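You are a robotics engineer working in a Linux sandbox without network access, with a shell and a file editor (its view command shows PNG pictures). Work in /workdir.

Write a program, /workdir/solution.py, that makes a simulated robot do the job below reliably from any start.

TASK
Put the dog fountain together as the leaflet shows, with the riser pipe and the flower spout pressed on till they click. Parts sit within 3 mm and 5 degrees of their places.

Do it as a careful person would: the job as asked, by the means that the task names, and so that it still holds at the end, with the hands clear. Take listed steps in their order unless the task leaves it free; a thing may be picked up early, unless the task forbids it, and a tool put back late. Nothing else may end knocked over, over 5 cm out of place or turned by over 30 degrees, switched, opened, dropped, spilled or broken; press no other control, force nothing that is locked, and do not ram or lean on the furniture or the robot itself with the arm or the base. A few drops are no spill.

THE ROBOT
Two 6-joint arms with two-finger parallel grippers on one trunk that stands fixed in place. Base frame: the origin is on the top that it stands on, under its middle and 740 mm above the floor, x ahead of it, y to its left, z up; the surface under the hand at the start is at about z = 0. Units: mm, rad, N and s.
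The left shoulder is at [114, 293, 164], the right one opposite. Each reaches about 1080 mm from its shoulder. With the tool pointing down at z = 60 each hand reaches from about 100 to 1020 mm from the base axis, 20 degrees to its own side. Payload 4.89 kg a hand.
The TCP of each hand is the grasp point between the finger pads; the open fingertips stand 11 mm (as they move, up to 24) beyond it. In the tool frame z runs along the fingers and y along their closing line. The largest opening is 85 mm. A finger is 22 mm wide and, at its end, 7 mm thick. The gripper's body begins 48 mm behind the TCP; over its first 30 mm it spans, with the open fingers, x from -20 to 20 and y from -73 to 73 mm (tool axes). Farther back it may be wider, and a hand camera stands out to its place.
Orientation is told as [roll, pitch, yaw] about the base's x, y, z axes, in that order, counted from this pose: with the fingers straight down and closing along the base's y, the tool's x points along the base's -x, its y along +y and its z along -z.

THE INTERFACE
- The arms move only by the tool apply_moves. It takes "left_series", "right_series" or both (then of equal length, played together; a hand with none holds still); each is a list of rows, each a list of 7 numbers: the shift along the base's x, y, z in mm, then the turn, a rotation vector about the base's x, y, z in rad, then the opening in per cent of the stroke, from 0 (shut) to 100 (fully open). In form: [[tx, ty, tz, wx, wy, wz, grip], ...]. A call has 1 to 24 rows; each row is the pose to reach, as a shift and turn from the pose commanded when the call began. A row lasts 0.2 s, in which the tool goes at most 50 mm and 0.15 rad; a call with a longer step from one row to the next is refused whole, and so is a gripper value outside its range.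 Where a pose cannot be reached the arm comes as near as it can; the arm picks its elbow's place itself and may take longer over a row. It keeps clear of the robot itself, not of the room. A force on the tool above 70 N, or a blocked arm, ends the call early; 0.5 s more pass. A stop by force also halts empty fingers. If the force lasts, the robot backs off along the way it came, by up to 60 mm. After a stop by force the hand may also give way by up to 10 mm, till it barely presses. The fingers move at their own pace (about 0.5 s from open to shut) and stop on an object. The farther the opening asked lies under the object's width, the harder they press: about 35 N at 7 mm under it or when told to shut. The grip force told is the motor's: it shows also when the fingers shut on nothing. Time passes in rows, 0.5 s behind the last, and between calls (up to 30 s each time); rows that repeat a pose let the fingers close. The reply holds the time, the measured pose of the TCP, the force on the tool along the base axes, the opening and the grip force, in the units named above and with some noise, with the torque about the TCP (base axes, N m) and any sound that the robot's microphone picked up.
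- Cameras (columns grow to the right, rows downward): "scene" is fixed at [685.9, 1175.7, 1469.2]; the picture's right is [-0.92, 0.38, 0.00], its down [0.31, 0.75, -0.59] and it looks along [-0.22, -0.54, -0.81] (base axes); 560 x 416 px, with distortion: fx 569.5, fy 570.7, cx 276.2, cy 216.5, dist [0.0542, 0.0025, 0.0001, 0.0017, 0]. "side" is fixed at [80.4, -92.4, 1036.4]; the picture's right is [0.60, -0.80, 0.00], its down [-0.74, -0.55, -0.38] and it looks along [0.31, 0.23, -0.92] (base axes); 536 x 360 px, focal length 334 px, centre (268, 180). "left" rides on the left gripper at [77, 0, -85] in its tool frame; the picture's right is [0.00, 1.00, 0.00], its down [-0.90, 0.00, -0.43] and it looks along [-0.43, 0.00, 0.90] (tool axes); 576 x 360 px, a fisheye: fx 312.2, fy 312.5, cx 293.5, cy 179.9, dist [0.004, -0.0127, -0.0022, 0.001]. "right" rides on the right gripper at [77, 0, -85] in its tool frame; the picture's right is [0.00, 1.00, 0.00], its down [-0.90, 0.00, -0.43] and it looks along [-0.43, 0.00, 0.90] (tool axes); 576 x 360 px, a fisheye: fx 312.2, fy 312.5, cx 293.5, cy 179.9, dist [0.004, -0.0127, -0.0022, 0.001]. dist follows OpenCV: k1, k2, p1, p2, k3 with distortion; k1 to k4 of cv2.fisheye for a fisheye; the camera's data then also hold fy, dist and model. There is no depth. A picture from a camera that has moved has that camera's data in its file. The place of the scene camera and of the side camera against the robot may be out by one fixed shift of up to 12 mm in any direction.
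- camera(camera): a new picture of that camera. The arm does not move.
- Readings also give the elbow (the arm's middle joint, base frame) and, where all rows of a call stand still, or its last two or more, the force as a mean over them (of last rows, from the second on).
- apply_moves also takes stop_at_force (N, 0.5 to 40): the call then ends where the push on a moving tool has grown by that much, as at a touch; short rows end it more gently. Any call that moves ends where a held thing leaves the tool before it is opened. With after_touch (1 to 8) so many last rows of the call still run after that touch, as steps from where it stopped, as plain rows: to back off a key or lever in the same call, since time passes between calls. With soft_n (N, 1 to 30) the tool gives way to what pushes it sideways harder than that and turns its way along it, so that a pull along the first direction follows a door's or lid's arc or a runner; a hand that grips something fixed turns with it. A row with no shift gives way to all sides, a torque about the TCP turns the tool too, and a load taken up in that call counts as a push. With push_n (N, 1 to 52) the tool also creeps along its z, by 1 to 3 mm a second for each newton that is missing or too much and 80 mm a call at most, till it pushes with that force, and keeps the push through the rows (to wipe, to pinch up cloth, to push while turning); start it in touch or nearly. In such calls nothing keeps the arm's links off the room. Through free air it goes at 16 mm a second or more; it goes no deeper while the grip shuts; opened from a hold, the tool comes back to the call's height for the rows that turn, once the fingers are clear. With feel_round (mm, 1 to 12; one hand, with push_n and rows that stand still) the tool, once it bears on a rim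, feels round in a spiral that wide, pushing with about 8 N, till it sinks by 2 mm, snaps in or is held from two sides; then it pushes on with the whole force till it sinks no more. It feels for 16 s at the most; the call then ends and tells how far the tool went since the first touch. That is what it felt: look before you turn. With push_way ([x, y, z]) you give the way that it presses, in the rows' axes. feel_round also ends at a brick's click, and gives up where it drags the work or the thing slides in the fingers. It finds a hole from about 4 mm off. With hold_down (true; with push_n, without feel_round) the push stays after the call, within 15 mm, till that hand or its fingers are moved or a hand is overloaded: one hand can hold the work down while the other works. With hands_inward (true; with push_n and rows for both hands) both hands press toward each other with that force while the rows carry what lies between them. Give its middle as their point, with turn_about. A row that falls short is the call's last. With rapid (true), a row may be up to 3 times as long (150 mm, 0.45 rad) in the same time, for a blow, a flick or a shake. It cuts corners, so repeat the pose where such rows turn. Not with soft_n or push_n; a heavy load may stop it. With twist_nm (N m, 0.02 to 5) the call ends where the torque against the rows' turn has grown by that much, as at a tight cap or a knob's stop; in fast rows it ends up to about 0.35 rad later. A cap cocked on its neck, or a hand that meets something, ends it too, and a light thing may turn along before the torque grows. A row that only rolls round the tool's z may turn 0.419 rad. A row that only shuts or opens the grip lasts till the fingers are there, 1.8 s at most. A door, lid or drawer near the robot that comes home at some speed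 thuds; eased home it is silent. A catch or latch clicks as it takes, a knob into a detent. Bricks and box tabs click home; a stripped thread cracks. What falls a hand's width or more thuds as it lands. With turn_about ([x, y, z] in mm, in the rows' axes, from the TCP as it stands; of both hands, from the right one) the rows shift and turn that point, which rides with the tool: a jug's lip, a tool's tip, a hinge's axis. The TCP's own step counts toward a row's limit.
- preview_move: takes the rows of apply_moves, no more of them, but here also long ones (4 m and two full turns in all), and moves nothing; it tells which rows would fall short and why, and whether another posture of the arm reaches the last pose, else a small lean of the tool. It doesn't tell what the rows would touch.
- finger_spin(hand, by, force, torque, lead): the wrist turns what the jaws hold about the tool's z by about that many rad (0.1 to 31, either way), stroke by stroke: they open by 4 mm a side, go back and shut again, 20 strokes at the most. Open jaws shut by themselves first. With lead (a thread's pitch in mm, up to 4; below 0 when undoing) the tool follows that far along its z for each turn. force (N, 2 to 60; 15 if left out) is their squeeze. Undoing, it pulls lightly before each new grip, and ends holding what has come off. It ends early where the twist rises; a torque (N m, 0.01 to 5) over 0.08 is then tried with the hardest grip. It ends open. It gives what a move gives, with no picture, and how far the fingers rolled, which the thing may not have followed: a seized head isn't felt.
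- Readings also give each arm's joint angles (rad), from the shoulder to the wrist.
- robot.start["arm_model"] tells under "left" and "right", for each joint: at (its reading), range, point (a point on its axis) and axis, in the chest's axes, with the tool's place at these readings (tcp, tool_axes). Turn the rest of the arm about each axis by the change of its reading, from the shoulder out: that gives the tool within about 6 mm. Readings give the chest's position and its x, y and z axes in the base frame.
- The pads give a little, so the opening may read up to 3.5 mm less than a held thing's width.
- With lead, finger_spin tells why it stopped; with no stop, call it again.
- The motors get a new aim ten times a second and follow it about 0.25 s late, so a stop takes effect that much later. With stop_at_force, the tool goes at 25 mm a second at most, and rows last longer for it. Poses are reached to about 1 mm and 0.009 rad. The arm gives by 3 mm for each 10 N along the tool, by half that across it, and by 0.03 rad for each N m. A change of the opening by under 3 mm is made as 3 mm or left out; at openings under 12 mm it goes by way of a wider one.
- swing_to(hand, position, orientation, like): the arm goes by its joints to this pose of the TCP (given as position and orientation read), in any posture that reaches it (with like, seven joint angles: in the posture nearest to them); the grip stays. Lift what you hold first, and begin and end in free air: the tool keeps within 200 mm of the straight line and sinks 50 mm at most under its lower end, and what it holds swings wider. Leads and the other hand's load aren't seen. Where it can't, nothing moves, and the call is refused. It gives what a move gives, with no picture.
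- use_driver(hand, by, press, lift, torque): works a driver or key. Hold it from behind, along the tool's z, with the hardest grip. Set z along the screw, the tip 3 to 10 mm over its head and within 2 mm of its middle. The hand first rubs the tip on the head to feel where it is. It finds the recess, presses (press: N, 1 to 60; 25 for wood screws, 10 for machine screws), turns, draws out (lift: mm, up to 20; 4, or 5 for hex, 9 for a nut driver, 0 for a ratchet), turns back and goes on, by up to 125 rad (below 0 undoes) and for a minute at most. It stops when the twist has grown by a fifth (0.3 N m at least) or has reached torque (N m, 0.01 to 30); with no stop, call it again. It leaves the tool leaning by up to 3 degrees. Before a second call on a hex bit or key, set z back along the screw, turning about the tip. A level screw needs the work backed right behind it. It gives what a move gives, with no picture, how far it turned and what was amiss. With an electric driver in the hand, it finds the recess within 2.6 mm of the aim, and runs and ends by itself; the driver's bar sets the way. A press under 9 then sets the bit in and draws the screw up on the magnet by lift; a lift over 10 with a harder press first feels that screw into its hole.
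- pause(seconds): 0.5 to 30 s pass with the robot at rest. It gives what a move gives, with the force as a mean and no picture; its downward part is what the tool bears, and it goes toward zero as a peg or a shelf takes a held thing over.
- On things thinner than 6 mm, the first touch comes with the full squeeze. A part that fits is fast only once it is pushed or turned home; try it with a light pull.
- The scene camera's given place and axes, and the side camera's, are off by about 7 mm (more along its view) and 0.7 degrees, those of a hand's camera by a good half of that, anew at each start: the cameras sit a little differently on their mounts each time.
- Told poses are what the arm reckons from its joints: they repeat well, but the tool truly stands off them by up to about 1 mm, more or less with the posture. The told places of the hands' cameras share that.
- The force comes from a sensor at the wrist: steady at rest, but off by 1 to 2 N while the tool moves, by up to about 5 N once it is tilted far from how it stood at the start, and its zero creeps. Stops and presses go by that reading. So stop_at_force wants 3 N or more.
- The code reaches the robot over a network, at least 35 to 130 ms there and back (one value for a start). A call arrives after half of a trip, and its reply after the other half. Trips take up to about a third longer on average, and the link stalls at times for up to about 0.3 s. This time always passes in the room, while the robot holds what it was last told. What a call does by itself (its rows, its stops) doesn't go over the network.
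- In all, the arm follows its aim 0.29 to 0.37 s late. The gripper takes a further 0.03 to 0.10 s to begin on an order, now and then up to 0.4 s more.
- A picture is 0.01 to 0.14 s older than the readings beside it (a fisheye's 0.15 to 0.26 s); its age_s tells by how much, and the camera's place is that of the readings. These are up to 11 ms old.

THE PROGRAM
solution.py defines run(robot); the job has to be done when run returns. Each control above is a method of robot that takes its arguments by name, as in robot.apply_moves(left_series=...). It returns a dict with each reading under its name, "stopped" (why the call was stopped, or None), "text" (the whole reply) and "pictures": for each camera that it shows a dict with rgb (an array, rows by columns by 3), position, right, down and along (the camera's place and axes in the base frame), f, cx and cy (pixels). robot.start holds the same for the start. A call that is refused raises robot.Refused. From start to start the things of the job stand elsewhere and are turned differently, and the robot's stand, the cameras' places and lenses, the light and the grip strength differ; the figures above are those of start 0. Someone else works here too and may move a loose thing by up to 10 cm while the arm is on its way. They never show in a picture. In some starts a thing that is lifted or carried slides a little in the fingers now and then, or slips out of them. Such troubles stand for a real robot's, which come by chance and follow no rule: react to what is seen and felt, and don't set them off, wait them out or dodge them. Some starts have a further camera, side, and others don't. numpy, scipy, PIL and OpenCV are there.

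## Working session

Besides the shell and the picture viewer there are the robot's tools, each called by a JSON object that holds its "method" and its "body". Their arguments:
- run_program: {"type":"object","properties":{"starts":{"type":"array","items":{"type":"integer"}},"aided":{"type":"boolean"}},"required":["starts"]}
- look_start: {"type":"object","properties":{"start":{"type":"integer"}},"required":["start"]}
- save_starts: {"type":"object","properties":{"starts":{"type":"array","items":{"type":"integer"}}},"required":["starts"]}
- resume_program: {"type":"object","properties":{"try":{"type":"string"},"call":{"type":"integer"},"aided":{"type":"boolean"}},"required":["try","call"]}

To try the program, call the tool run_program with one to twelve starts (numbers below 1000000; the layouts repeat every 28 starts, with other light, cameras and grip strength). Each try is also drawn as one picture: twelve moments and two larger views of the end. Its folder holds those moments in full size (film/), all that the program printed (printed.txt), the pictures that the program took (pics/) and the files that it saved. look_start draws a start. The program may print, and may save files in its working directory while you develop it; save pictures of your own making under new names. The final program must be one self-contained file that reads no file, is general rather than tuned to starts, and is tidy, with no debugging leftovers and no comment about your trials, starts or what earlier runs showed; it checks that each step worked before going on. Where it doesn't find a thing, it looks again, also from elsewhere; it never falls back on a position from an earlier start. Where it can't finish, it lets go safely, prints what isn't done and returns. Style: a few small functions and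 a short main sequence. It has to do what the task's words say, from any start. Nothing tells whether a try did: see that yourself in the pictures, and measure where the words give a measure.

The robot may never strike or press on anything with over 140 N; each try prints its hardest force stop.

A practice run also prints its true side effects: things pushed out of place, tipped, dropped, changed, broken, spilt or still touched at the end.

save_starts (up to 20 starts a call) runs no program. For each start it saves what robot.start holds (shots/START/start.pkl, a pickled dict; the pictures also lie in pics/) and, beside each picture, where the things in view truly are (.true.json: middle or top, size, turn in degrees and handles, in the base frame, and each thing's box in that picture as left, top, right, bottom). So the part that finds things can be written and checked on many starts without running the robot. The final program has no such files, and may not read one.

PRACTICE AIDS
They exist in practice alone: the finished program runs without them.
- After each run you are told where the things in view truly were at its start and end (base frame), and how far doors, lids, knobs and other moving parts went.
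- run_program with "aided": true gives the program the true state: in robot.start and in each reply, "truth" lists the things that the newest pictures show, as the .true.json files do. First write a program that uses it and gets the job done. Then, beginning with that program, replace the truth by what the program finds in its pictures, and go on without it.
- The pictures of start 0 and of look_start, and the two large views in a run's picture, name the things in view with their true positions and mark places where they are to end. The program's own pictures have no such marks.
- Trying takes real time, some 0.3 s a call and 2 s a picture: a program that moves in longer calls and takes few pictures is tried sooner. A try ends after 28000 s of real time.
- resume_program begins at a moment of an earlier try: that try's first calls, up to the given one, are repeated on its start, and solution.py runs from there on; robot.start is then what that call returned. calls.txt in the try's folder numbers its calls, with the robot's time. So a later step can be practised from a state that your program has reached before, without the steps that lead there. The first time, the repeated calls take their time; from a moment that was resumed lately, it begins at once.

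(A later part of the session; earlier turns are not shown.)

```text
 [148] look 51 pick_up left t=229.1 at [171.  157.2  89.9  -0.    0. ] gap 85.1 [([172.0, 157.0, 40.0], -75.0, 14, [21.0, 59.0])]
      search 51 foam sleeve [([188.7, 149.9], -0.0, 0.33)] 0.0s
      search 51 foam sleeve [([188.7, 149.9], -0.0, 0.33)] 0.3s
Stopped, since the foam sleeve could not be picked up. Not done: foam sleeve, riser pipe, filter plate, carbon filter, carbon filter, drinking dish, flower spout

start 4: the program ran to its end; ended at 348 s after 209 calls; force stops 0; side effects: none; picture: runs/010_start4/film.png
truly, at the start (base frame, mm): fountain basin middle [284.0, 143.0, 39.0], turned -95.0 degrees; cordless pump middle [154.0, 560.0, 21.0], turned -112.0 degrees; foam sleeve middle [362.0, 561.0, 11.0], turned -80.0 degrees; filter plate middle [295.0, 385.0, 11.0], turned -70.0 degrees; carbon filter middle [452.0, 325.0, 9.0], turned 10.0 degrees; carbon filter middle [446.0, 83.0, 9.0], turned -18.0 degrees; drinking dish middle [273.0, -92.0, 11.0], turned -89.0 degrees; riser pipe middle [275.0, -251.0, 33.0], turned 149.0 degrees; flower spout middle [440.0, -269.0, 17.0], turned -169.0 degrees; leaflet middle [618.0, 110.0, 133.0], turned -83.0 degrees
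truly, at the end (base frame, mm): fountain basin middle [284.0, 143.0, 39.0], turned -95.0 degrees; cordless pump middle [284.0, 143.0, 30.0], turned -165.0 degrees; foam sleeve middle [284.0, 143.0, 26.0], turned -76.0 degrees; filter plate middle [284.0, 144.0, 56.0], turned -91.0 degrees; carbon filter middle [282.0, 92.0, 57.0], turned 89.0 degrees; carbon filter middle [284.0, 197.0, 57.0], turned -91.0 degrees; drinking dish middle [284.0, 143.0, 81.0], turned -88.0 degrees; riser pipe middle [284.0, 143.0, 72.0], turned 113.0 degrees; flower spout middle [284.0, 143.0, 112.0], turned 151.0 degrees; clay flowerpot middle [675.0, -410.0, 44.0], turned 180.0 degrees
]
      search 53 basin [([286.0, 144.1], -0.0, 0.93), ([286.0, 144.1], -0.0, 0.93), ([286.0, 144.1], -0.0, 0.93)] 0.0s
 [183] look 54 put_in right t=305.8 at [286.5  143.4  145.8    0.     0.01] gap 32.0 [([284.0, 143.0, 127.0], -89.0, 0, [116.0, 138.0])]
      in hand [-0.    0.59 -0.3 ] 1.0 [0.09 0.83 1.   1.   0.09 0.12 0.08 0.09 0.07 0.11 0.17]
 [185] move t=310.4 {'stop_at_force': 6.0} at [286.4  143.6  102.     0.01   0.01] gap 32.0 F [-0.7  0.6 -2.3] ['stopped in row 13 (right hand): touch']
   stopped over the seat by 2.5 off [ 0.01 -0.24]
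 [189] look 55 install right t=315.2 at [286.7  144.   167.7    0.01   0.01] gap 85.3 [([284.0, 143.0, 81.0], -88.0, 0, [70.0, 92.0])]
      fit drinking dish [285.8  143.51  70.14] yaw 1.571 tilt 0.000 q 0.86 in hand [ 0.22 -0.48 97.57] 0.007
   check [-0.18 -0.6   0.14] 0.86
===== flower spout
 [192] look 56 pick_up right t=319.2 at [ 441.   -269.1    97.2     0.2     0.01] gap 85.3 [([440.0, -269.0, 17.0], -169.0, 0, [0.0, 33.0])]
      search 56 flower spout [([440.8, -268.3], 0.198, 1.0)] 0.1s
 [195] look 57 pick_up right t=324.3 at [ 440.7  -268.3    32.4     0.2     0.01] gap 57.1 [([440.0, -269.0, 17.0], -169.0, 0, [0.0, 33.0])]
      fit flower spout [ 441.21 -268.05    0.  ] yaw 0.201 tilt 0.000 q 0.91 in hand [-0.71  0.2  32.4 ] 0.005
 [199] look 58 sight_fountain right t=331.2 at [285.9  143.8  157.6    0.01   0.01] gap 43.5 [([285.0, 144.0, 141.0], -179.0, 0, [125.0, 158.0])]
      in hand [-0.    0.33 -0.62] 0.89 [0.22 0.3  0.83 0.89 0.21 0.07 0.04 0.1  0.03 0.01 0.01]
      search 58 drinking dish [([285.8, 143.5], -0.0, 0.85)] 0.0s
 [201] look 59 put_in right t=333.5 at [286.   143.5  150.    -0.51   0.01] gap 43.5 [([285.0, 144.0, 134.0], 151.0, 0, [117.0, 150.0])]
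      in hand [ 0.41  0.72 -0.95] 0.81 [0.17 0.28 0.8  0.81 0.32 0.04 0.07 0.06 0.06 0.04 0.03]
 [203] move t=336.9 {'stop_at_force': 6.0} at [285.5  142.5  129.    -0.51   0.01] gap 43.5 F [-0.8  0.1  0.7] ['stopped in row 7 (right hand): touch']
   stopped over the seat by 0.45 off [ 0.18 -0.23]
 [204] move t=338.6 {'stop_at_force': 15} at [285.7  143.1  127.9   -0.51   0.01] gap 43.5 F [-0.7 -0.3 -1.4] ['heard: snap', 'stopped in row 5 (right hand): touch']
 [208] look 60 install right t=343.3 at [285.8  143.   193.6   -0.51   0.01] gap 85.3 [([284.0, 143.0, 112.0], 151.0, 0, [95.0, 128.0])]
      fit flower spout [285.71 143.89  94.86] yaw 1.585 tilt 0.000 q 0.99 in hand [-0.18  1.12 98.74] 0.007
   check [-0.06  0.34 -0.14] 0.99

start 5: the program ran to its end; ended at 191 s after 127 calls; force stops 0; side effects: none; picture: runs/010_start5/film.png
truly, at the start (base frame, mm): fountain basin middle [296.0, 143.0, 39.0], turned -85.0 degrees; cordless pump middle [202.0, 559.0, 21.0], turned -81.0 degrees; foam sleeve middle [461.0, 447.0, 11.0], turned -106.0 degrees; filter plate middle [256.0, 380.0, 11.0], turned -70.0 degrees; carbon filter middle [431.0, 323.0, 9.0], turned -39.0 degrees; carbon filter middle [495.0, 24.0, 9.0], turned -6.0 degrees; drinking dish middle [288.0, -93.0, 11.0], turned -85.0 degrees; riser pipe middle [122.0, -110.0, 33.0], turned -169.0 degrees; flower spout middle [481.0, -240.0, 17.0], turned -172.0 degrees; leaflet middle [645.0, 131.0, 133.0], turned -87.0 degrees; clay flowerpot middle [665.0, 730.0, 44.0], turned 180.0 degrees
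truly, at the end (base frame, mm): fountain basin middle [296.0, 143.0, 39.0], turned -85.0 degrees; cordless pump middle [295.0, 142.0, 30.0], turned -135.0 degrees; foam sleeve middle [460.0, 458.0, 11.0], turned -105.0 degrees; filter plate middle [256.0, 380.0, 11.0], turned -70.0 degrees; carbon filter middle [431.0, 323.0, 9.0], turned -39.0 degrees; carbon filter middle [495.0, 24.0, 9.0], turned -6.0 degrees; drinking dish middle [288.0, -93.0, 11.0], turned -85.0 degrees; riser pipe middle [122.0, -110.0, 33.0], turned -169.0 degrees; flower spout middle [481.0, -240.0, 17.0], turned -172.0 degrees; clay flowerpot middle [675.0, -410.0, 44.0], turned 180.0 degrees
[([461.0, 461.0, 11.0], -105.0, 0, [0.0, 22.0])]
      search 30 foam sleeve [([460.7, 460.0], -0.0, 0.99)] 0.1s
 [96] look 31 pick_up left t=151.4 at [461.2 460.4  24.8  -0.    0. ] gap 68.5 [([461.0, 461.0, 11.0], -105.0, 0, [0.0, 22.0])]
      fit foam sleeve [460.81 459.99   0.  ] yaw -0.000 tilt 0.000 q 0.99 in hand [ 0.29 -0.41 24.8 ] 0.004
 [97] move t=153.4 {} at [461.1 460.3  24.6  -0.    0. ] gap 52.2 F [0.5 0.5 0.4] ['stopped in row 3 (left hand): the held thing left the tool; the commanded pose is now the measured one']
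 [98] move t=154.6 {} at [460.4 459.7 102.2  -0.   -0. ] gap 50.0 F [ 0.5  0.1 -0.4] ['stopped in row 4 (left hand): the held thing left the tool; the commanded pose is now the measured one']
 [101] look 32 install left t=157.6 at [460.3 459.7 142.2  -0.    0. ] gap 85.1 [([461.0, 460.0, 11.0], -105.0, 0, [0.0, 22.0])]
 [104] look 33 pick_up left t=159.3 at [460.4 458.9  89.6  -0.    0. ] gap 85.1 [([461.0, 460.0, 11.0], -105.0, 0, [0.0, 22.0])]
      search 33 foam sleeve [([460.0, 459.1], -0.0, 1.0)] 0.0s
 [107] look 34 pick_up left t=164.2 at [460.3 459.5  25.   -0.    0. ] gap 68.5 [([461.0, 460.0, 11.0], -105.0, 0, [0.0, 22.0])]
      fit foam sleeve [460.12 459.03   0.  ] yaw -0.000 tilt 0.000 q 0.99 in hand [ 0.13 -0.47 25.  ] 0.002
 [108] move t=166.3 {} at [460.3 459.4  25.1  -0.    0. ] gap 50.3 F [0.  0.3 1.8] ['stopped in row 3 (left hand): the held thing left the tool; the commanded pose is now the measured one']
 [112] look 35 pick_up left t=169.2 at [460.  459.2  89.9  -0.    0. ] gap 68.5 [([461.0, 459.0, 11.0], -105.0, 0, [0.0, 22.0])]
      search 35 foam sleeve [([460.1, 458.7], -0.0, 0.99)] 0.0s
 [115] look 36 pick_up left t=174.2 at [460.1 458.5  24.9  -0.    0. ] gap 68.5 [([461.0, 459.0, 11.0], -105.0, 0, [0.0, 22.0])]
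      fit foam sleeve [460.17 458.27   0.  ] yaw -0.000 tilt 0.000 q 0.99 in hand [-0.12 -0.23 24.9 ] 0.002
 [120] look 37 pick_up left t=178.8 at [460.1 458.3  89.9  -0.    0. ] gap 68.1 [([460.0, 458.0, 11.0], -105.0, 0, [0.0, 22.0])]
      search 37 foam sleeve [([459.9, 457.8], -0.0, 0.99)] 0.0s
 [123] look 38 pick_up left t=183.7 at [460.2 457.9  24.8  -0.    0. ] gap 68.1 [([460.0, 458.0, 11.0], -105.0, 0, [0.0, 22.0])]
      fit foam sleeve [459.93 457.71   0.  ] yaw -0.000 tilt 0.000 q 0.99 in hand [ 0.22 -0.19 24.8 ] 0.002
Stopped, since the foam sleeve could not be picked up. Not done: foam sleeve, riser pipe, filter plate, carbon filter, carbon filter, drinking dish, flower spout

start 6: the program ran to its end; ended at 206 s after 135 calls; force stops 0; side effects: none; picture: runs/010_start6/film.png
truly, at the start (base frame, mm): fountain basin middle [280.0, 143.0, 39.0], turned -88.0 degrees; cordless pump middle [184.0, 545.0, 21.0], turned -99.0 degrees; foam sleeve middle [341.0, 543.0, 11.0], turned -121.0 degrees; filter plate middle [276.0, 386.0, 11.0], turned -88.0 degrees; carbon filter middle [489.0, 165.0, 9.0], turned 2.0 degrees; carbon filter middle [454.0, -14.0, 9.0], turned -12.0 degrees; drinking dish middle [277.0, -86.0, 11.0], turned -84.0 degrees; riser pipe middle [172.0, -235.0, 33.0], turned -164.0 degrees; flower spout middle [321.0, -272.0, 17.0], turned -173.0 degrees; leaflet middle [646.0, 48.0, 133.0], turned -83.0 degrees; clay flowerpot middle [665.0, 730.0, 44.0], turned 180.0 degrees
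truly, at the end (base frame, mm): fountain basin middle [280.0, 143.0, 39.0], turned -88.0 degrees; cordless pump middle [279.0, 144.0, 30.0], turned -151.0 degrees; foam sleeve middle [340.0, 543.0, 11.0], turned -126.0 degrees; filter plate middle [276.0, 386.0, 11.0], turned -88.0 degrees; carbon filter middle [489.0, 165.0, 9.0], turned 2.0 degrees; carbon filter middle [454.0, -14.0, 9.0], turned -12.0 degrees; drinking dish middle [277.0, -86.0, 11.0], turned -84.0 degrees; riser pipe middle [172.0, -235.0, 33.0], turned -164.0 degrees; flower spout middle [321.0, -272.0, 17.0], turned -173.0 degrees; clay flowerpot middle [675.0, -410.0, 44.0], turned 180.0 degrees
[338.7 542.3 152.8  -0.    0. ] gap 85.1 [([340.0, 542.0, 11.0], -123.0, 0, [0.0, 22.0])]
 [101] look 32 pick_up left t=160.4 at [339.3  542.9   90.2    0.01   0.  ] gap 85.1 [([340.0, 542.0, 11.0], -123.0, 0, [0.0, 22.0])]
      search 32 foam sleeve [([338.9, 542.5], -0.0, 1.0)] 0.0s
 [104] look 33 pick_up left t=165.5 at [339.   542.5   25.2    0.01   0.  ] gap 68.0 [([340.0, 542.0, 11.0], -123.0, 0, [0.0, 22.0])]
      fit foam sleeve [339.   542.91   0.  ] yaw -0.000 tilt 0.000 q 0.98 in hand [-0.06  0.49 25.2 ] 0.002
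 [109] look 34 pick_up left t=170.4 at [338.9  542.5   90.1    0.01   0.  ] gap 68.0 [([340.0, 542.0, 11.0], -124.0, 0, [0.0, 22.0])]
      search 34 foam sleeve [([338.9, 542.8], -0.0, 1.0)] 0.0s
 [112] look 35 pick_up left t=175.5 at [338.9  543.2   25.2    0.01   0.  ] gap 68.0 [([340.0, 542.0, 11.0], -124.0, 0, [0.0, 22.0])]
      fit foam sleeve [338.81 542.75   0.  ] yaw -0.000 tilt 0.000 q 0.98 in hand [ 0.04 -0.37 25.2 ] 0.002
 [113] move t=177.3 {} at [338.9 543.1  24.8  -0.    0. ] gap 51.2 F [ 0.8 -0.7 -0.2] ['stopped in row 3 (left hand): the held thing left the tool; the commanded pose is now the measured one']
 [114] move t=178.6 {} at [338.9 543.2  84.5  -0.    0. ] gap 50.4 F [0.4 0.4 0.4] ['stopped in row 3 (left hand): the held thing left the tool; the commanded pose is now the measured one']
 [117] look 36 install left t=181.4 at [338.8 542.8 124.6  -0.    0. ] gap 85.1 [([340.0, 543.0, 11.0], -125.0, 0, [0.0, 22.0])]
 [120] look 37 pick_up left t=183.0 at [338.8 542.9  89.8  -0.    0. ] gap 85.1 [([340.0, 543.0, 11.0], -125.0, 0, [0.0, 22.0])]
      search 37 foam sleeve [([339.0, 543.4], -0.0, 1.0)] 0.0s
 [123] look 38 pick_up left t=188.0 at [339.3 543.5  25.2  -0.    0. ] gap 68.3 [([340.0, 543.0, 11.0], -125.0, 0, [0.0, 22.0])]
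      fit foam sleeve [338.9  543.39   0.  ] yaw -0.000 tilt 0.000 q 0.99 in hand [ 0.4  -0.09 25.2 ] 0.000
 [128] look 39 pick_up left t=192.9 at [338.6 543.3  89.9  -0.    0. ] gap 68.0 [([340.0, 543.0, 11.0], -126.0, 0, [0.0, 22.0])]
      search 39 foam sleeve [([338.9, 543.2], -0.0, 1.0)] 0.0s
 [131] look 40 pick_up left t=198.1 at [338.8 543.3  24.6  -0.    0. ] gap 68.0 [([340.0, 543.0, 11.0], -126.0, 0, [0.0, 22.0])]
      fit foam sleeve [338.82 543.33   0.  ] yaw -0.000 tilt 0.000 q 0.98 in hand [-0.02  0.05 24.6 ] 0.000
Stopped, since the foam sleeve could not be picked up. Not done: foam sleeve, riser pipe, filter plate, carbon filter, carbon filter, drinking dish, flower spout

start 7: the program ran to its end; ended at 317 s after 165 calls; force stops 0; side effects: none; picture: runs/010_start7/film.png
truly, at the start (base frame, mm): fountain basin middle [259.0, 144.0, 39.0], turned -98.0 degrees; cordless pump middle [222.0, 579.0, 21.0], turned -91.0 degrees; foam sleeve middle [406.0, 571.0, 11.0], turned -77.0 degrees; filter plate middle [293.0, 379.0, 11.0], turned -76.0 degrees; carbon filter middle [454.0, 217.0, 9.0], turned 21.0 degrees; carbon filter middle [451.0, 85.0, 9.0], turned 5.0 degrees; drinking dish middle [274.0, -86.0, 11.0], turned -92.0 degrees; riser pipe middle [201.0, -220.0, 33.0], turned -171.0 degrees; flower spout middle [393.0, -243.0, 17.0], turned -142.0 degrees; clay flowerpot middle [665.0, 730.0, 44.0], turned 180.0 degrees; leaflet middle [630.0, 179.0, 133.0], turned -86.0 degrees
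truly, at the end (base frame, mm): fountain basin middle [259.0, 144.0, 39.0], turned -98.0 degrees; cordless pump middle [259.0, 143.0, 30.0], turned -142.0 degrees; foam sleeve middle [259.0, 144.0, 26.0], turned -75.0 degrees; filter plate middle [293.0, 379.0, 11.0], turned -76.0 degrees; carbon filter middle [454.0, 217.0, 9.0], turned 21.0 degrees; carbon filter middle [451.0, 85.0, 9.0], turned 5.0 degrees; drinking dish middle [274.0, -86.0, 11.0], turned -92.0 degrees; riser pipe middle [259.0, 143.0, 72.0], turned 138.0 degrees; flower spout middle [393.0, -243.0, 17.0], turned -142.0 degrees; clay flowerpot middle [675.0, -410.0, 44.0], turned 180.0 degrees; leaflet middle [630.0, 179.0, 133.0], turned -86.0 degrees
   0.13] gap 85.1 [([293.0, 379.0, 11.0], -76.0, 0, [0.0, 22.0])]
      search 40 filter plate [([292.7, 379.1], 2.08, 0.67), ([303.7, 381.5], 1.75, 0.41)] 0.2s
      search 40 filter plate [([292.7, 379.1], 2.08, 0.67), ([303.7, 381.5], 1.75, 0.41)] 4.4s
 [134] look 41 last_seen left t=241.7 at [369.7  460.2  319.6    0.     0.45] gap 85.1 [([293.0, 379.0, 11.0], -76.0, 0, [0.0, 22.0])]
      search 41 filter plate [([291.8, 379.3], 1.806, 0.91)] 8.3s
 [140] look 42 pick_up left t=253.0 at [293.6  377.9   95.    -0.63   0.12] gap 85.1 [([293.0, 379.0, 11.0], -76.0, 0, [0.0, 22.0])]
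      search 42 filter plate [([293.0, 379.1], 2.077, 0.68), ([281.0, 383.3], 1.748, 0.45), ([304.1, 381.2], 1.75, 0.42)] 0.2s
      search 42 filter plate [([293.0, 379.1], 2.077, 0.68), ([281.0, 383.3], 1.748, 0.45), ([304.1, 381.2], 1.75, 0.42)] 4.3s
 [142] look 43 last_seen left t=260.3 at [370.4  459.8  319.5    0.01   0.45] gap 85.1 [([293.0, 379.0, 11.0], -76.0, 0, [0.0, 22.0])]
      search 43 filter plate [([291.8, 379.3], 1.811, 0.96)] 8.0s
 [148] look 44 pick_up left t=271.2 at [293.   377.8   95.7   -0.62   0.12] gap 85.1 [([293.0, 379.0, 11.0], -76.0, 0, [0.0, 22.0])]
      search 44 filter plate [([292.8, 379.2], 2.078, 0.7), ([287.3, 387.5], 1.749, 0.41)] 0.2s
      search 44 filter plate [([292.8, 379.2], 2.078, 0.7), ([287.3, 387.5], 1.749, 0.41)] 4.3s
 [150] look 45 last_seen left t=278.5 at [370.3  460.5  320.     0.     0.45] gap 85.1 [([293.0, 379.0, 11.0], -76.0, 0, [0.0, 22.0])]
      search 45 filter plate [([291.7, 379.3], 1.808, 0.93)] 8.5s
 [156] look 46 pick_up left t=290.0 at [293.2  378.4   95.4   -0.63   0.12] gap 85.1 [([293.0, 379.0, 11.0], -76.0, 0, [0.0, 22.0])]
      search 46 filter plate [([292.7, 379.0], 2.081, 0.67), ([303.6, 381.4], 1.75, 0.43)] 0.2s
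      search 46 filter plate [([292.7, 379.0], 2.081, 0.67), ([303.6, 381.4], 1.75, 0.43)] 4.4s
 [158] look 47 last_seen left t=297.4 at [370.3  460.4  320.1    0.01   0.46] gap 85.1 [([293.0, 379.0, 11.0], -76.0, 0, [0.0, 22.0])]
      search 47 filter plate [([291.7, 379.3], 1.811, 0.96)] 8.5s
 [164] look 48 pick_up left t=308.9 at [293.1  377.9   95.4   -0.62   0.13] gap 85.1 [([293.0, 379.0, 11.0], -76.0, 0, [0.0, 22.0])]
      search 48 filter plate [([292.8, 379.2], 2.077, 0.69)] 0.2s
      search 48 filter plate [([292.8, 379.2], 2.077, 0.69)] 4.6s
Stopped, since the filter plate could not be picked up. Not done: filter plate, carbon filter, carbon filter, drinking dish, flower spout

start 8: the program ran to its end; ended at 171 s after 95 calls; force stops 0; side effects: none; picture: runs/010_start8/film.png
truly, at the start (base frame, mm): fountain basin middle [293.0, 145.0, 39.0], turned -93.0 degrees; cordless pump middle [265.0, 547.0, 21.0], turned -99.0 degrees; foam sleeve middle [398.0, 546.0, 11.0], turned -99.0 degrees; filter plate middle [281.0, 384.0, 11.0], turned -70.0 degrees; carbon filter middle [471.0, 235.0, 9.0], turned 16.0 degrees; carbon filter middle [470.0, 4.0, 9.0], turned 28.0 degrees; drinking dish middle [306.0, -75.0, 11.0], turned -91.0 degrees; riser pipe middle [265.0, -208.0, 33.0], turned -174.0 degrees; flower spout middle [448.0, -254.0, 17.0], turned -162.0 degrees; leaflet middle [641.0, 66.0, 133.0], turned -94.0 degrees; clay flowerpot middle [665.0, 730.0, 44.0], turned 180.0 degrees
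truly, at the end (base frame, mm): fountain basin middle [293.0, 145.0, 39.0], turned -93.0 degrees; cordless pump middle [293.0, 145.0, 30.0], turned -134.0 degrees; foam sleeve middle [293.0, 146.0, 26.0], turned -104.0 degrees; filter plate middle [281.0, 384.0, 11.0], turned -70.0 degrees; carbon filter middle [471.0, 235.0, 9.0], turned 16.0 degrees; carbon filter middle [470.0, 4.0, 9.0], turned 28.0 degrees; drinking dish middle [306.0, -75.0, 11.0], turned -91.0 degrees; riser pipe middle [265.0, -208.0, 33.0], turned -174.0 degrees; flower spout middle [448.0, -254.0, 17.0], turned -162.0 degrees; clay flowerpot middle [675.0, -410.0, 44.0], turned 180.0 degrees
.   0.01 0.01]
 [68] move t=127.1 {'stop_at_force': 6.0} at [293.2 145.5  53.   -0.    0. ] gap 52.1 F [0.7 0.3 1. ] ['stopped in row 9 (left hand): the held thing left the tool; the commanded pose is now the measured one']
 [71] look 25 install left t=129.9 at [292.7 145.8  93.4  -0.    0. ] gap 84.8 [([293.0, 146.0, 26.0], -104.0, 0, [15.0, 37.0])]
 [74] look 26 pick_up left t=131.5 at [292.8 145.7  89.9  -0.    0. ] gap 84.8 [([293.0, 146.0, 26.0], -104.0, 0, [15.0, 37.0])]
      search 26 foam sleeve [([299.1, 149.0], -0.0, 0.27)] 0.0s
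      search 26 foam sleeve [([299.1, 149.0], -0.0, 0.27)] 0.4s
 [76] look 27 last_seen left t=135.4 at [370.4  459.9  320.1    0.01   0.45] gap 84.8 [([293.0, 146.0, 26.0], -104.0, 0, [15.0, 37.0])]
      search 27 foam sleeve [([291.4, 132.9], -0.0, 0.95)] 0.5s
 [77] look 28 last_seen right t=30.0 at [ 370.3  -459.9   319.8    -0.      0.45] gap 85.3 [([293.0, 146.0, 26.0], -104.0, 0, [15.0, 37.0])]
      search 28 foam sleeve [([331.8, 82.7], -0.0, 0.55), ([317.3, 76.2], -0.0, 0.55), ([105.7, -443.1], -0.0, 0.44)] 0.3s
 [79] look 29 last_seen left t=139.0 at [369.6  170.1  320.     0.     0.45] gap 84.8 [([293.0, 146.0, 26.0], -104.0, 0, [15.0, 37.0])]
      search 29 foam sleeve [([291.0, 144.6], -0.0, 0.93)] 0.7s
 [82] look 30 last_seen right t=144.9 at [ 369.8  -169.9   320.     -0.      0.45] gap 85.3 [([293.0, 146.0, 26.0], -104.0, 0, [15.0, 37.0])]
      search 30 foam sleeve [([291.1, 158.2], -0.0, 0.97), ([70.3, -372.2], -0.0, 0.44)] 0.5s
 [85] look 31 last_seen left t=151.2 at [269.9   59.7  320.     0.     0.45] gap 84.8 [([293.0, 146.0, 26.0], -104.0, 0, [15.0, 37.0])]
      search 31 foam sleeve [([295.2, 150.1], -0.0, 0.85)] 0.5s
 [88] look 32 last_seen right t=158.2 at [270.   -60.   320.    -0.     0.45] gap 85.3 [([293.0, 146.0, 26.0], -104.0, 0, [15.0, 37.0])]
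      search 32 foam sleeve [([295.3, 153.8], -0.0, 0.99)] 0.5s
 [91] look 33 last_seen left t=163.9 at [430.   319.9  319.9    0.01   0.45] gap 84.8 [([293.0, 146.0, 26.0], -104.0, 0, [15.0, 37.0])]
      search 33 foam sleeve [([289.3, 138.2], -0.0, 0.9)] 0.6s
 [94] look 34 last_seen right t=168.4 at [ 430.4  -319.    319.9    -0.      0.45] gap 85.3 [([293.0, 146.0, 26.0], -104.0, 0, [15.0, 37.0])]
      search 34 foam sleeve [([288.3, 165.7], -0.0, 0.92), ([120.3, -424.0], -0.0, 0.72)] 0.4s
Stopped, since the foam sleeve was not found. Not done: foam sleeve, riser pipe, filter plate, carbon filter, carbon filter, drinking dish, flower spout

start 9: the program ran to its end; ended at 198 s after 128 calls; force stops 0; side effects: none; picture: runs/010_start9/film.png
truly, at the start (base frame, mm): fountain basin middle [282.0, 140.0, 39.0], turned -91.0 degrees; cordless pump middle [250.0, 558.0, 21.0], turned -77.0 degrees; foam sleeve middle [407.0, 551.0, 11.0], turned -112.0 degrees; filter plate middle [242.0, 398.0, 11.0], turned -87.0 degrees; carbon filter middle [408.0, 296.0, 9.0], turned -27.0 degrees; carbon filter middle [424.0, -42.0, 9.0], turned 29.0 degrees; drinking dish middle [266.0, -86.0, 11.0], turned -90.0 degrees; riser pipe middle [231.0, -269.0, 33.0], turned 148.0 degrees; flower spout middle [310.0, -287.0, 17.0], turned 160.0 degrees; leaflet middle [619.0, 184.0, 133.0], turned -83.0 degrees; clay flowerpot middle [665.0, 730.0, 44.0], turned 180.0 degrees
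truly, at the end (base frame, mm): fountain basin middle [282.0, 140.0, 39.0], turned -91.0 degrees; cordless pump middle [282.0, 141.0, 30.0], turned -111.0 degrees; foam sleeve middle [282.0, 138.0, 41.0], turned -105.0 degrees; filter plate middle [242.0, 398.0, 11.0], turned -87.0 degrees; carbon filter middle [408.0, 296.0, 9.0], turned -27.0 degrees; carbon filter middle [424.0, -42.0, 9.0], turned 29.0 degrees; drinking dish middle [266.0, -86.0, 11.0], turned -90.0 degrees; riser pipe middle [231.0, -269.0, 33.0], turned 148.0 degrees; flower spout middle [310.0, -287.0, 17.0], turned 160.0 degrees; clay flowerpot middle [675.0, -410.0, 44.0], turned 180.0 degrees; leaflet middle [619.0, 184.0, 133.0], turned -83.0 degrees
0 pick_up left t=151.5 at [407.  547.4  89.5  -0.    0. ] gap 68.8 [([408.0, 548.0, 11.0], -105.0, 0, [0.0, 22.0])]
      search 30 foam sleeve [([407.1, 546.8], -0.0, 1.0)] 0.0s
 [95] look 31 pick_up left t=156.5 at [407.6 546.5  24.5  -0.    0. ] gap 68.8 [([408.0, 548.0, 11.0], -105.0, 0, [0.0, 22.0])]
      fit foam sleeve [406.93 546.55   0.  ] yaw -0.000 tilt 0.000 q 0.99 in hand [ 0.6  0.1 24.5] 0.003
 [100] look 32 pick_up left t=161.2 at [406.5 547.   90.   -0.    0. ] gap 68.1 [([408.0, 547.0, 11.0], -105.0, 0, [0.0, 22.0])]
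      search 32 foam sleeve [([407.0, 545.7], -0.0, 0.99)] 0.0s
 [103] look 33 pick_up left t=166.3 at [407.  545.8  25.1  -0.    0. ] gap 68.1 [([408.0, 547.0, 11.0], -105.0, 0, [0.0, 22.0])]
      fit foam sleeve [406.85 545.51   0.  ] yaw -0.000 tilt 0.000 q 0.99 in hand [ 0.07 -0.24 25.1 ] 0.003
 [108] look 34 install left t=173.2 at [406.6 545.6 152.9  -0.   -0. ] gap 85.1 [([408.0, 546.0, 11.0], -105.0, 0, [0.0, 22.0])]
 [111] look 35 pick_up left t=174.9 at [407.1 545.6  89.5  -0.    0. ] gap 85.1 [([408.0, 546.0, 11.0], -105.0, 0, [0.0, 22.0])]
      search 35 foam sleeve [([407.1, 545.0], -0.0, 1.0)] 0.0s
 [114] look 36 pick_up left t=179.9 at [407.  545.6  25.3  -0.   -0. ] gap 68.1 [([408.0, 546.0, 11.0], -105.0, 0, [0.0, 22.0])]
      fit foam sleeve [406.73 544.55   0.  ] yaw -0.000 tilt 0.000 q 0.99 in hand [ 0.32 -1.08 25.3 ] -0.002
 [118] look 37 sight_fountain left t=186.8 at [280.7 140.  150.9  -0.   -0. ] gap 50.8 [([282.0, 140.0, 132.0], -105.0, 0, [121.0, 143.0])]
      in hand [-0.   -0.09 -4.01] 0.67 [0.1  0.14 0.24 0.66 0.67 0.66 0.2  0.   0.05 0.06 0.04]
      search 37 basin [([280.8, 138.4], -0.0, 1.0), ([280.5, 138.1], -0.0, 1.0)] 0.0s
 [120] look 38 put_in left t=188.4 at [280.7 139.1  92.7  -0.   -0. ] gap 51.3 [([282.0, 139.0, 73.0], -105.0, 0, [62.0, 84.0])]
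      in hand [ 0.    0.6  -5.92] 0.64 [0.07 0.14 0.17 0.19 0.63 0.63 0.64 0.03 0.03 0.02 0.  ]
 [124] look 39 install left t=192.8 at [281.  138.9 128.5  -0.   -0. ] gap 85.1 [([282.0, 138.0, 41.0], -105.0, 18, [20.0, 61.0])]
 [127] look 40 pick_up left t=194.2 at [281.8 138.1  90.2  -0.   -0. ] gap 85.1 [([282.0, 138.0, 41.0], -105.0, 18, [20.0, 61.0])]
      search 40 foam sleeve [([295.1, 129.5], -0.0, 0.37)] 0.0s
      search 40 foam sleeve [([295.1, 129.5], -0.0, 0.37)] 0.3s
Stopped, since the foam sleeve could not be picked up. Not done: foam sleeve, riser pipe, filter plate, carbon filter, carbon filter, drinking dish, flower spout

start 10: the program ran to its end; ended at 166 s after 98 calls; force stops 0; side effects: none; picture: runs/010_start10/film.png
truly, at the start (base frame, mm): fountain basin middle [308.0, 129.0, 39.0], turned -90.0 degrees; cordless pump middle [190.0, 546.0, 21.0], turned -96.0 degrees; foam sleeve middle [385.0, 552.0, 11.0], turned -90.0 degrees; filter plate middle [260.0, 385.0, 11.0], turned -81.0 degrees; carbon filter middle [446.0, 346.0, 9.0], turned -10.0 degrees; carbon filter middle [466.0, 87.0, 9.0], turned 12.0 degrees; drinking dish middle [206.0, -97.0, 11.0], turned -91.0 degrees; riser pipe middle [318.0, -272.0, 33.0], turned -156.0 degrees; flower spout middle [434.0, -269.0, 17.0], turned -171.0 degrees; leaflet middle [643.0, 53.0, 133.0], turned -89.0 degrees
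truly, at the end (base frame, mm): fountain basin middle [308.0, 129.0, 39.0], turned -90.0 degrees; cordless pump middle [308.0, 129.0, 30.0], turned -146.0 degrees; foam sleeve middle [308.0, 126.0, 40.0], turned -86.0 degrees; filter plate middle [260.0, 385.0, 11.0], turned -81.0 degrees; carbon filter middle [446.0, 346.0, 9.0], turned -10.0 degrees; carbon filter middle [466.0, 87.0, 9.0], turned 12.0 degrees; drinking dish middle [206.0, -97.0, 11.0], turned -91.0 degrees; riser pipe middle [318.0, -272.0, 33.0], turned -156.0 degrees; flower spout middle [434.0, -269.0, 17.0], turned -171.0 degrees; clay flowerpot middle [675.0, -410.0, 44.0], turned 180.0 degrees
58 [0.21 0.21 0.58 0.56 0.12 0.05 0.04 0.01 0.   0.03 0.  ]
 [71] move t=124.4 {'stop_at_force': 6.0} at [307.7  127.9   52.8    0.     0.01] gap 51.1 F [-0.2  0.2  0.7] ['stopped in row 9 (left hand): the held thing left the tool; the commanded pose is now the measured one']
 [74] look 25 install left t=127.2 at [307.7  128.3   92.5    0.     0.01] gap 85.1 [([308.0, 126.0, 40.0], -86.0, 18, [20.0, 61.0])]
 [77] look 26 pick_up left t=128.5 at [307.   128.7   89.6    0.     0.01] gap 85.1 [([308.0, 126.0, 40.0], -86.0, 18, [20.0, 61.0])]
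      search 26 foam sleeve [([320.6, 117.8], -0.0, 0.35)] 0.0s
      search 26 foam sleeve [([320.6, 117.8], -0.0, 0.35)] 0.4s
 [79] look 27 last_seen left t=132.3 at [369.4  460.   320.     0.     0.46] gap 85.1 [([308.0, 126.0, 40.0], -86.0, 18, [20.0, 61.0])]
      search 27 foam sleeve [([474.3, 83.7], -0.0, 0.44)] 0.5s
 [80] look 28 last_seen right t=28.6 at [ 369.7  -460.    320.1    -0.      0.45] gap 85.1 [([308.0, 126.0, 40.0], -86.0, 18, [20.0, 61.0])]
      search 28 foam sleeve [([275.4, 75.5], -0.0, 0.53), ([69.6, -218.7], -0.0, 0.48)] 0.3s
 [82] look 29 last_seen left t=135.6 at [370.2  170.3  320.1    0.     0.46] gap 85.1 [([308.0, 126.0, 40.0], -86.0, 18, [20.0, 61.0])]
      search 29 foam sleeve [([446.7, 337.4], -0.0, 0.57), ([306.0, 117.1], -0.0, 0.5)] 0.6s
 [85] look 30 last_seen right t=141.3 at [ 369.7  -169.7   320.5    -0.      0.45] gap 85.1 [([308.0, 126.0, 40.0], -86.0, 18, [20.0, 61.0])]
      search 30 foam sleeve [([307.4, 148.9], -0.0, 0.39)] 0.5s
 [88] look 31 last_seen left t=147.3 at [269.7   60.1  320.2    0.     0.46] gap 85.1 [([308.0, 126.0, 40.0], -86.0, 18, [20.0, 61.0])]
      search 31 foam sleeve [([314.3, 126.4], -0.0, 0.5)] 0.6s
 [91] look 32 last_seen right t=154.1 at [269.8  -60.   320.1   -0.     0.45] gap 85.1 [([308.0, 126.0, 40.0], -86.0, 18, [20.0, 61.0])]
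      search 32 foam sleeve [([312.8, 140.0], -0.0, 0.92)] 0.5s
 [94] look 33 last_seen left t=159.5 at [429.8  320.3  320.     0.     0.46] gap 85.1 [([308.0, 126.0, 40.0], -86.0, 18, [20.0, 61.0])]
      search 33 foam sleeve [([301.0, 109.9], -0.0, 0.54)] 0.6s
 [97] look 34 last_seen right t=163.9 at [ 430.   -319.9   319.8    -0.      0.45] gap 85.1 [([308.0, 126.0, 40.0], -86.0, 18, [20.0, 61.0])]
      search 34 foam sleeve [([302.8, 154.3], -0.0, 0.47)] 0.4s
Stopped, since the foam sleeve was not found. Not done: foam sleeve, riser pipe, filter plate, carbon filter, carbon filter, drinking dish, flower spout

start 11: the program ran to its end; ended at 359 s after 225 calls; force stops 0; side effects: none; picture: runs/010_start11/film.png
truly, at the start (base frame, mm): fountain basin middle [291.0, 142.0, 39.0], turned -91.0 degrees; cordless pump middle [124.0, 532.0, 21.0], turned -70.0 degrees; foam sleeve middle [241.0, 553.0, 11.0], turned -113.0 degrees; filter plate middle [246.0, 375.0, 11.0], turned -68.0 degrees; carbon filter middle [494.0, 164.0, 9.0], turned -5.0 degrees; carbon filter middle [430.0, 83.0, 9.0], turned 6.0 degrees; drinking dish middle [296.0, -90.0, 11.0], turned -84.0 degrees; riser pipe middle [204.0, -257.0, 33.0], turned 178.0 degrees; flower spout middle [331.0, -250.0, 17.0], turned -157.0 degrees; leaflet middle [640.0, 130.0, 133.0], turned -87.0 degrees
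truly, at the end (base frame, mm): fountain basin middle [291.0, 142.0, 39.0], turned -91.0 degrees; filter plate middle [291.0, 141.0, 56.0], turned -97.0 degrees; carbon filter middle [298.0, 192.0, 57.0], turned -98.0 degrees; carbon filter middle [285.0, 90.0, 57.0], turned 83.0 degrees; drinking dish middle [291.0, 142.0, 81.0], turned -74.0 degrees; riser pipe middle [292.0, 142.0, 72.0], turned 125.0 degrees; flower spout middle [292.0, 142.0, 112.0], turned 152.0 degrees; clay flowerpot middle [675.0, -410.0, 44.0], turned 180.0 degrees
1, [113.0, 138.0])]
      in hand [-0.    0.07 -0.14] 0.99 [0.09 0.99 0.99 0.99 0.09 0.09 0.05 0.05 0.08 0.04 0.05]
 [200] move t=322.0 {'stop_at_force': 6.0} at [291.3  141.7  106.4    0.02   0.  ] gap 30.7 F [-0.3 -0.5 -2.4] ['stopped in row 12 (right hand): touch']
   stopped over the seat by 6.86 off [-0.25  0.41]
 [201] look 55 lower_in right t=322.0 at [291.3  141.7  106.4    0.02   0.  ] gap 30.7 [([291.0, 142.0, 81.0], -74.0, 0, [70.0, 92.0])]
      in hand [ 0.   -0.03 -6.11] 0.88 [0.03 0.1  0.09 0.1  0.88 0.87 0.84 0.62 0.03 0.07 0.06]
 [205] look 56 install right t=326.9 at [291.5  141.7  170.9    0.02   0.  ] gap 85.2 [([291.0, 142.0, 81.0], -74.0, 0, [70.0, 92.0])]
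      fit drinking dish [291.37 140.92  70.37] yaw 1.571 tilt 0.000 q 0.80 in hand [ -0.06  -0.78 100.53] 0.002
   check [-0.18  0.02  0.37] 0.8
===== flower spout
 [208] look 57 pick_up right t=330.7 at [ 329.6  -251.9    97.      0.42    0.  ] gap 85.2 [([331.0, -250.0, 17.0], -157.0, 0, [0.0, 33.0])]
      search 57 flower spout [([330.4, -251.0], 0.401, 1.0)] 0.1s
 [211] look 58 pick_up right t=336.4 at [ 330.8  -250.7    31.9     0.43   -0.  ] gap 57.4 [([331.0, -250.0, 17.0], -157.0, 0, [0.0, 33.0])]
      fit flower spout [ 330.56 -250.63    0.  ] yaw 0.404 tilt 0.000 q 0.89 in hand [ 0.19  0.01 31.9 ] -0.000
 [215] look 59 sight_fountain right t=343.2 at [292.1  141.3  156.5    0.02   0.  ] gap 43.7 [([292.0, 142.0, 141.0], -179.0, 0, [124.0, 158.0])]
      in hand [ 0.   -0.15  0.11] 0.93 [0.15 0.92 0.93 0.93 0.11 0.05 0.08 0.05 0.03 0.03 0.03]
      search 59 drinking dish [([291.3, 140.9], -0.0, 0.83)] 0.0s
 [217] look 60 put_in right t=345.3 at [292.1  141.3  148.8   -0.49   0.  ] gap 43.7 [([292.0, 142.0, 133.0], 152.0, 0, [117.0, 150.0])]
      in hand [-0.05 -0.09  1.14] 0.88 [0.33 0.86 0.88 0.36 0.06 0.04 0.11 0.04 0.03 0.01 0.  ]
 [219] move t=348.7 {'stop_at_force': 6.0} at [291.9  141.   128.2   -0.49   0.  ] gap 43.7 F [-0.3 -0.3  1. ] ['stopped in row 7 (right hand): touch']
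   stopped over the seat by 2.44 off [-0.07  0.03]
 [220] move t=350.3 {'stop_at_force': 15} at [292.4  141.6  127.3   -0.49   0.  ] gap 43.7 F [ 0.1 -0.4 -0.5] ['heard: snap', 'stopped in row 5 (right hand): touch']
 [224] look 61 install right t=355.1 at [292.1  140.9  193.3   -0.49   0.  ] gap 85.2 [([292.0, 142.0, 112.0], 152.0, 0, [95.0, 128.0])]
      fit flower spout [292.03 140.72  95.62] yaw 1.601 tilt 0.000 q 0.93 in hand [-0.22 -0.39 97.68] 0.002
   check [ 0.69 -0.14  0.62] 0.92

start 12: the program ran to its end; ended at 169 s after 92 calls; force stops 0; side effects: none; picture: runs/010_start12/film.png
truly, at the start (base frame, mm): fountain basin middle [288.0, 145.0, 39.0], turned -87.0 degrees; cordless pump middle [268.0, 583.0, 21.0], turned -114.0 degrees; foam sleeve middle [464.0, 508.0, 11.0], turned -89.0 degrees; filter plate middle [289.0, 389.0, 11.0], turned -76.0 degrees; carbon filter middle [440.0, 285.0, 9.0], turned -15.0 degrees; carbon filter middle [485.0, -9.0, 9.0], turned 19.0 degrees; drinking dish middle [305.0, -99.0, 11.0], turned -89.0 degrees; riser pipe middle [284.0, -235.0, 33.0], turned -164.0 degrees; flower spout middle [413.0, -265.0, 17.0], turned 163.0 degrees; leaflet middle [658.0, 171.0, 133.0], turned -92.0 degrees; clay flowerpot middle [665.0, 730.0, 44.0], turned 180.0 degrees
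truly, at the end (base frame, mm): fountain basin middle [288.0, 145.0, 39.0], turned -87.0 degrees; cordless pump middle [288.0, 144.0, 30.0], turned -149.0 degrees; foam sleeve middle [289.0, 141.0, 40.0], turned -88.0 degrees; filter plate middle [289.0, 389.0, 11.0], turned -76.0 degrees; carbon filter middle [440.0, 285.0, 9.0], turned -15.0 degrees; carbon filter middle [485.0, -9.0, 9.0], turned 19.0 degrees; drinking dish middle [305.0, -99.0, 11.0], turned -89.0 degrees; riser pipe middle [284.0, -235.0, 33.0], turned -164.0 degrees; flower spout middle [413.0, -265.0, 17.0], turned 163.0 degrees; clay flowerpot middle [675.0, -410.0, 44.0], turned 180.0 degrees
2 {'stop_at_force': 6.0} at [289.9 143.2  40.8   0.    0. ] gap 50.8 F [-0.6  1.5  1.3] ['stopped in row 12 (left hand): the held thing left the tool; the commanded pose is now the measured one']
 [68] look 25 install left t=129.0 at [289.4 143.6  80.5   0.    0. ] gap 85.2 [([289.0, 141.0, 40.0], -88.0, 17, [21.0, 59.0])]
 [71] look 26 pick_up left t=130.6 at [289.6 143.9  89.3   0.    0. ] gap 85.2 [([289.0, 141.0, 40.0], -88.0, 17, [21.0, 59.0])]
      search 26 foam sleeve [([303.4, 132.7], -0.0, 0.34)] 0.0s
      search 26 foam sleeve [([303.4, 132.7], -0.0, 0.34)] 0.3s
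 [73] look 27 last_seen left t=134.3 at [370.   460.1  320.1    0.01   0.45] gap 85.2 [([289.0, 141.0, 40.0], -88.0, 17, [21.0, 59.0])]
      search 27 foam sleeve [([286.7, 118.8], -0.0, 0.55)] 0.5s
 [74] look 28 last_seen right t=29.6 at [ 369.6  -460.1   319.5    -0.      0.45] gap 85.2 [([289.0, 141.0, 40.0], -88.0, 17, [21.0, 59.0])]
      search 28 foam sleeve [([311.5, 75.5], -0.0, 0.62), ([321.0, 77.2], -0.0, 0.48)] 0.3s
 [76] look 29 last_seen left t=137.9 at [370.4  169.9  320.2    0.     0.45] gap 85.2 [([289.0, 141.0, 40.0], -88.0, 17, [21.0, 59.0])]
      search 29 foam sleeve [([287.1, 134.7], -0.0, 0.67)] 0.7s
 [79] look 30 last_seen right t=143.7 at [ 369.1  -169.8   320.     -0.      0.45] gap 85.2 [([289.0, 141.0, 40.0], -88.0, 17, [21.0, 59.0])]
      search 30 foam sleeve [([287.3, 163.1], -0.0, 0.46), ([287.2, 162.1], -0.0, 0.45), ([441.5, 271.9], -0.0, 0.42)] 0.5s
 [82] look 31 last_seen left t=149.9 at [270.2   60.3  319.7    0.     0.45] gap 85.2 [([289.0, 141.0, 40.0], -88.0, 17, [21.0, 59.0])]
      search 31 foam sleeve [([295.4, 143.0], -0.0, 0.48)] 0.6s
 [85] look 32 last_seen right t=156.8 at [269.9  -60.1  319.8   -0.     0.45] gap 85.2 [([289.0, 141.0, 40.0], -88.0, 17, [21.0, 59.0])]
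      search 32 foam sleeve [([293.3, 157.3], -0.0, 0.52)] 0.5s
 [88] look 33 last_seen left t=162.3 at [430.   319.9  319.9    0.     0.45] gap 85.2 [([289.0, 141.0, 40.0], -88.0, 17, [21.0, 59.0])]
      search 33 foam sleeve [([117.2, 393.9], -0.0, 0.5), ([283.3, 127.7], -0.0, 0.49)] 0.6s
 [91] look 34 last_seen right t=166.8 at [ 430.1  -319.6   320.1    -0.      0.45] gap 85.2 [([289.0, 141.0, 40.0], -88.0, 17, [21.0, 59.0])]
      search 34 foam sleeve [([283.3, 168.9], -0.0, 0.5), ([120.7, -420.7], -0.0, 0.44)] 0.4s
Stopped, since the foam sleeve was not found. Not done: foam sleeve, riser pipe, filter plate, carbon filter, carbon filter, drinking dish, flower spout
```

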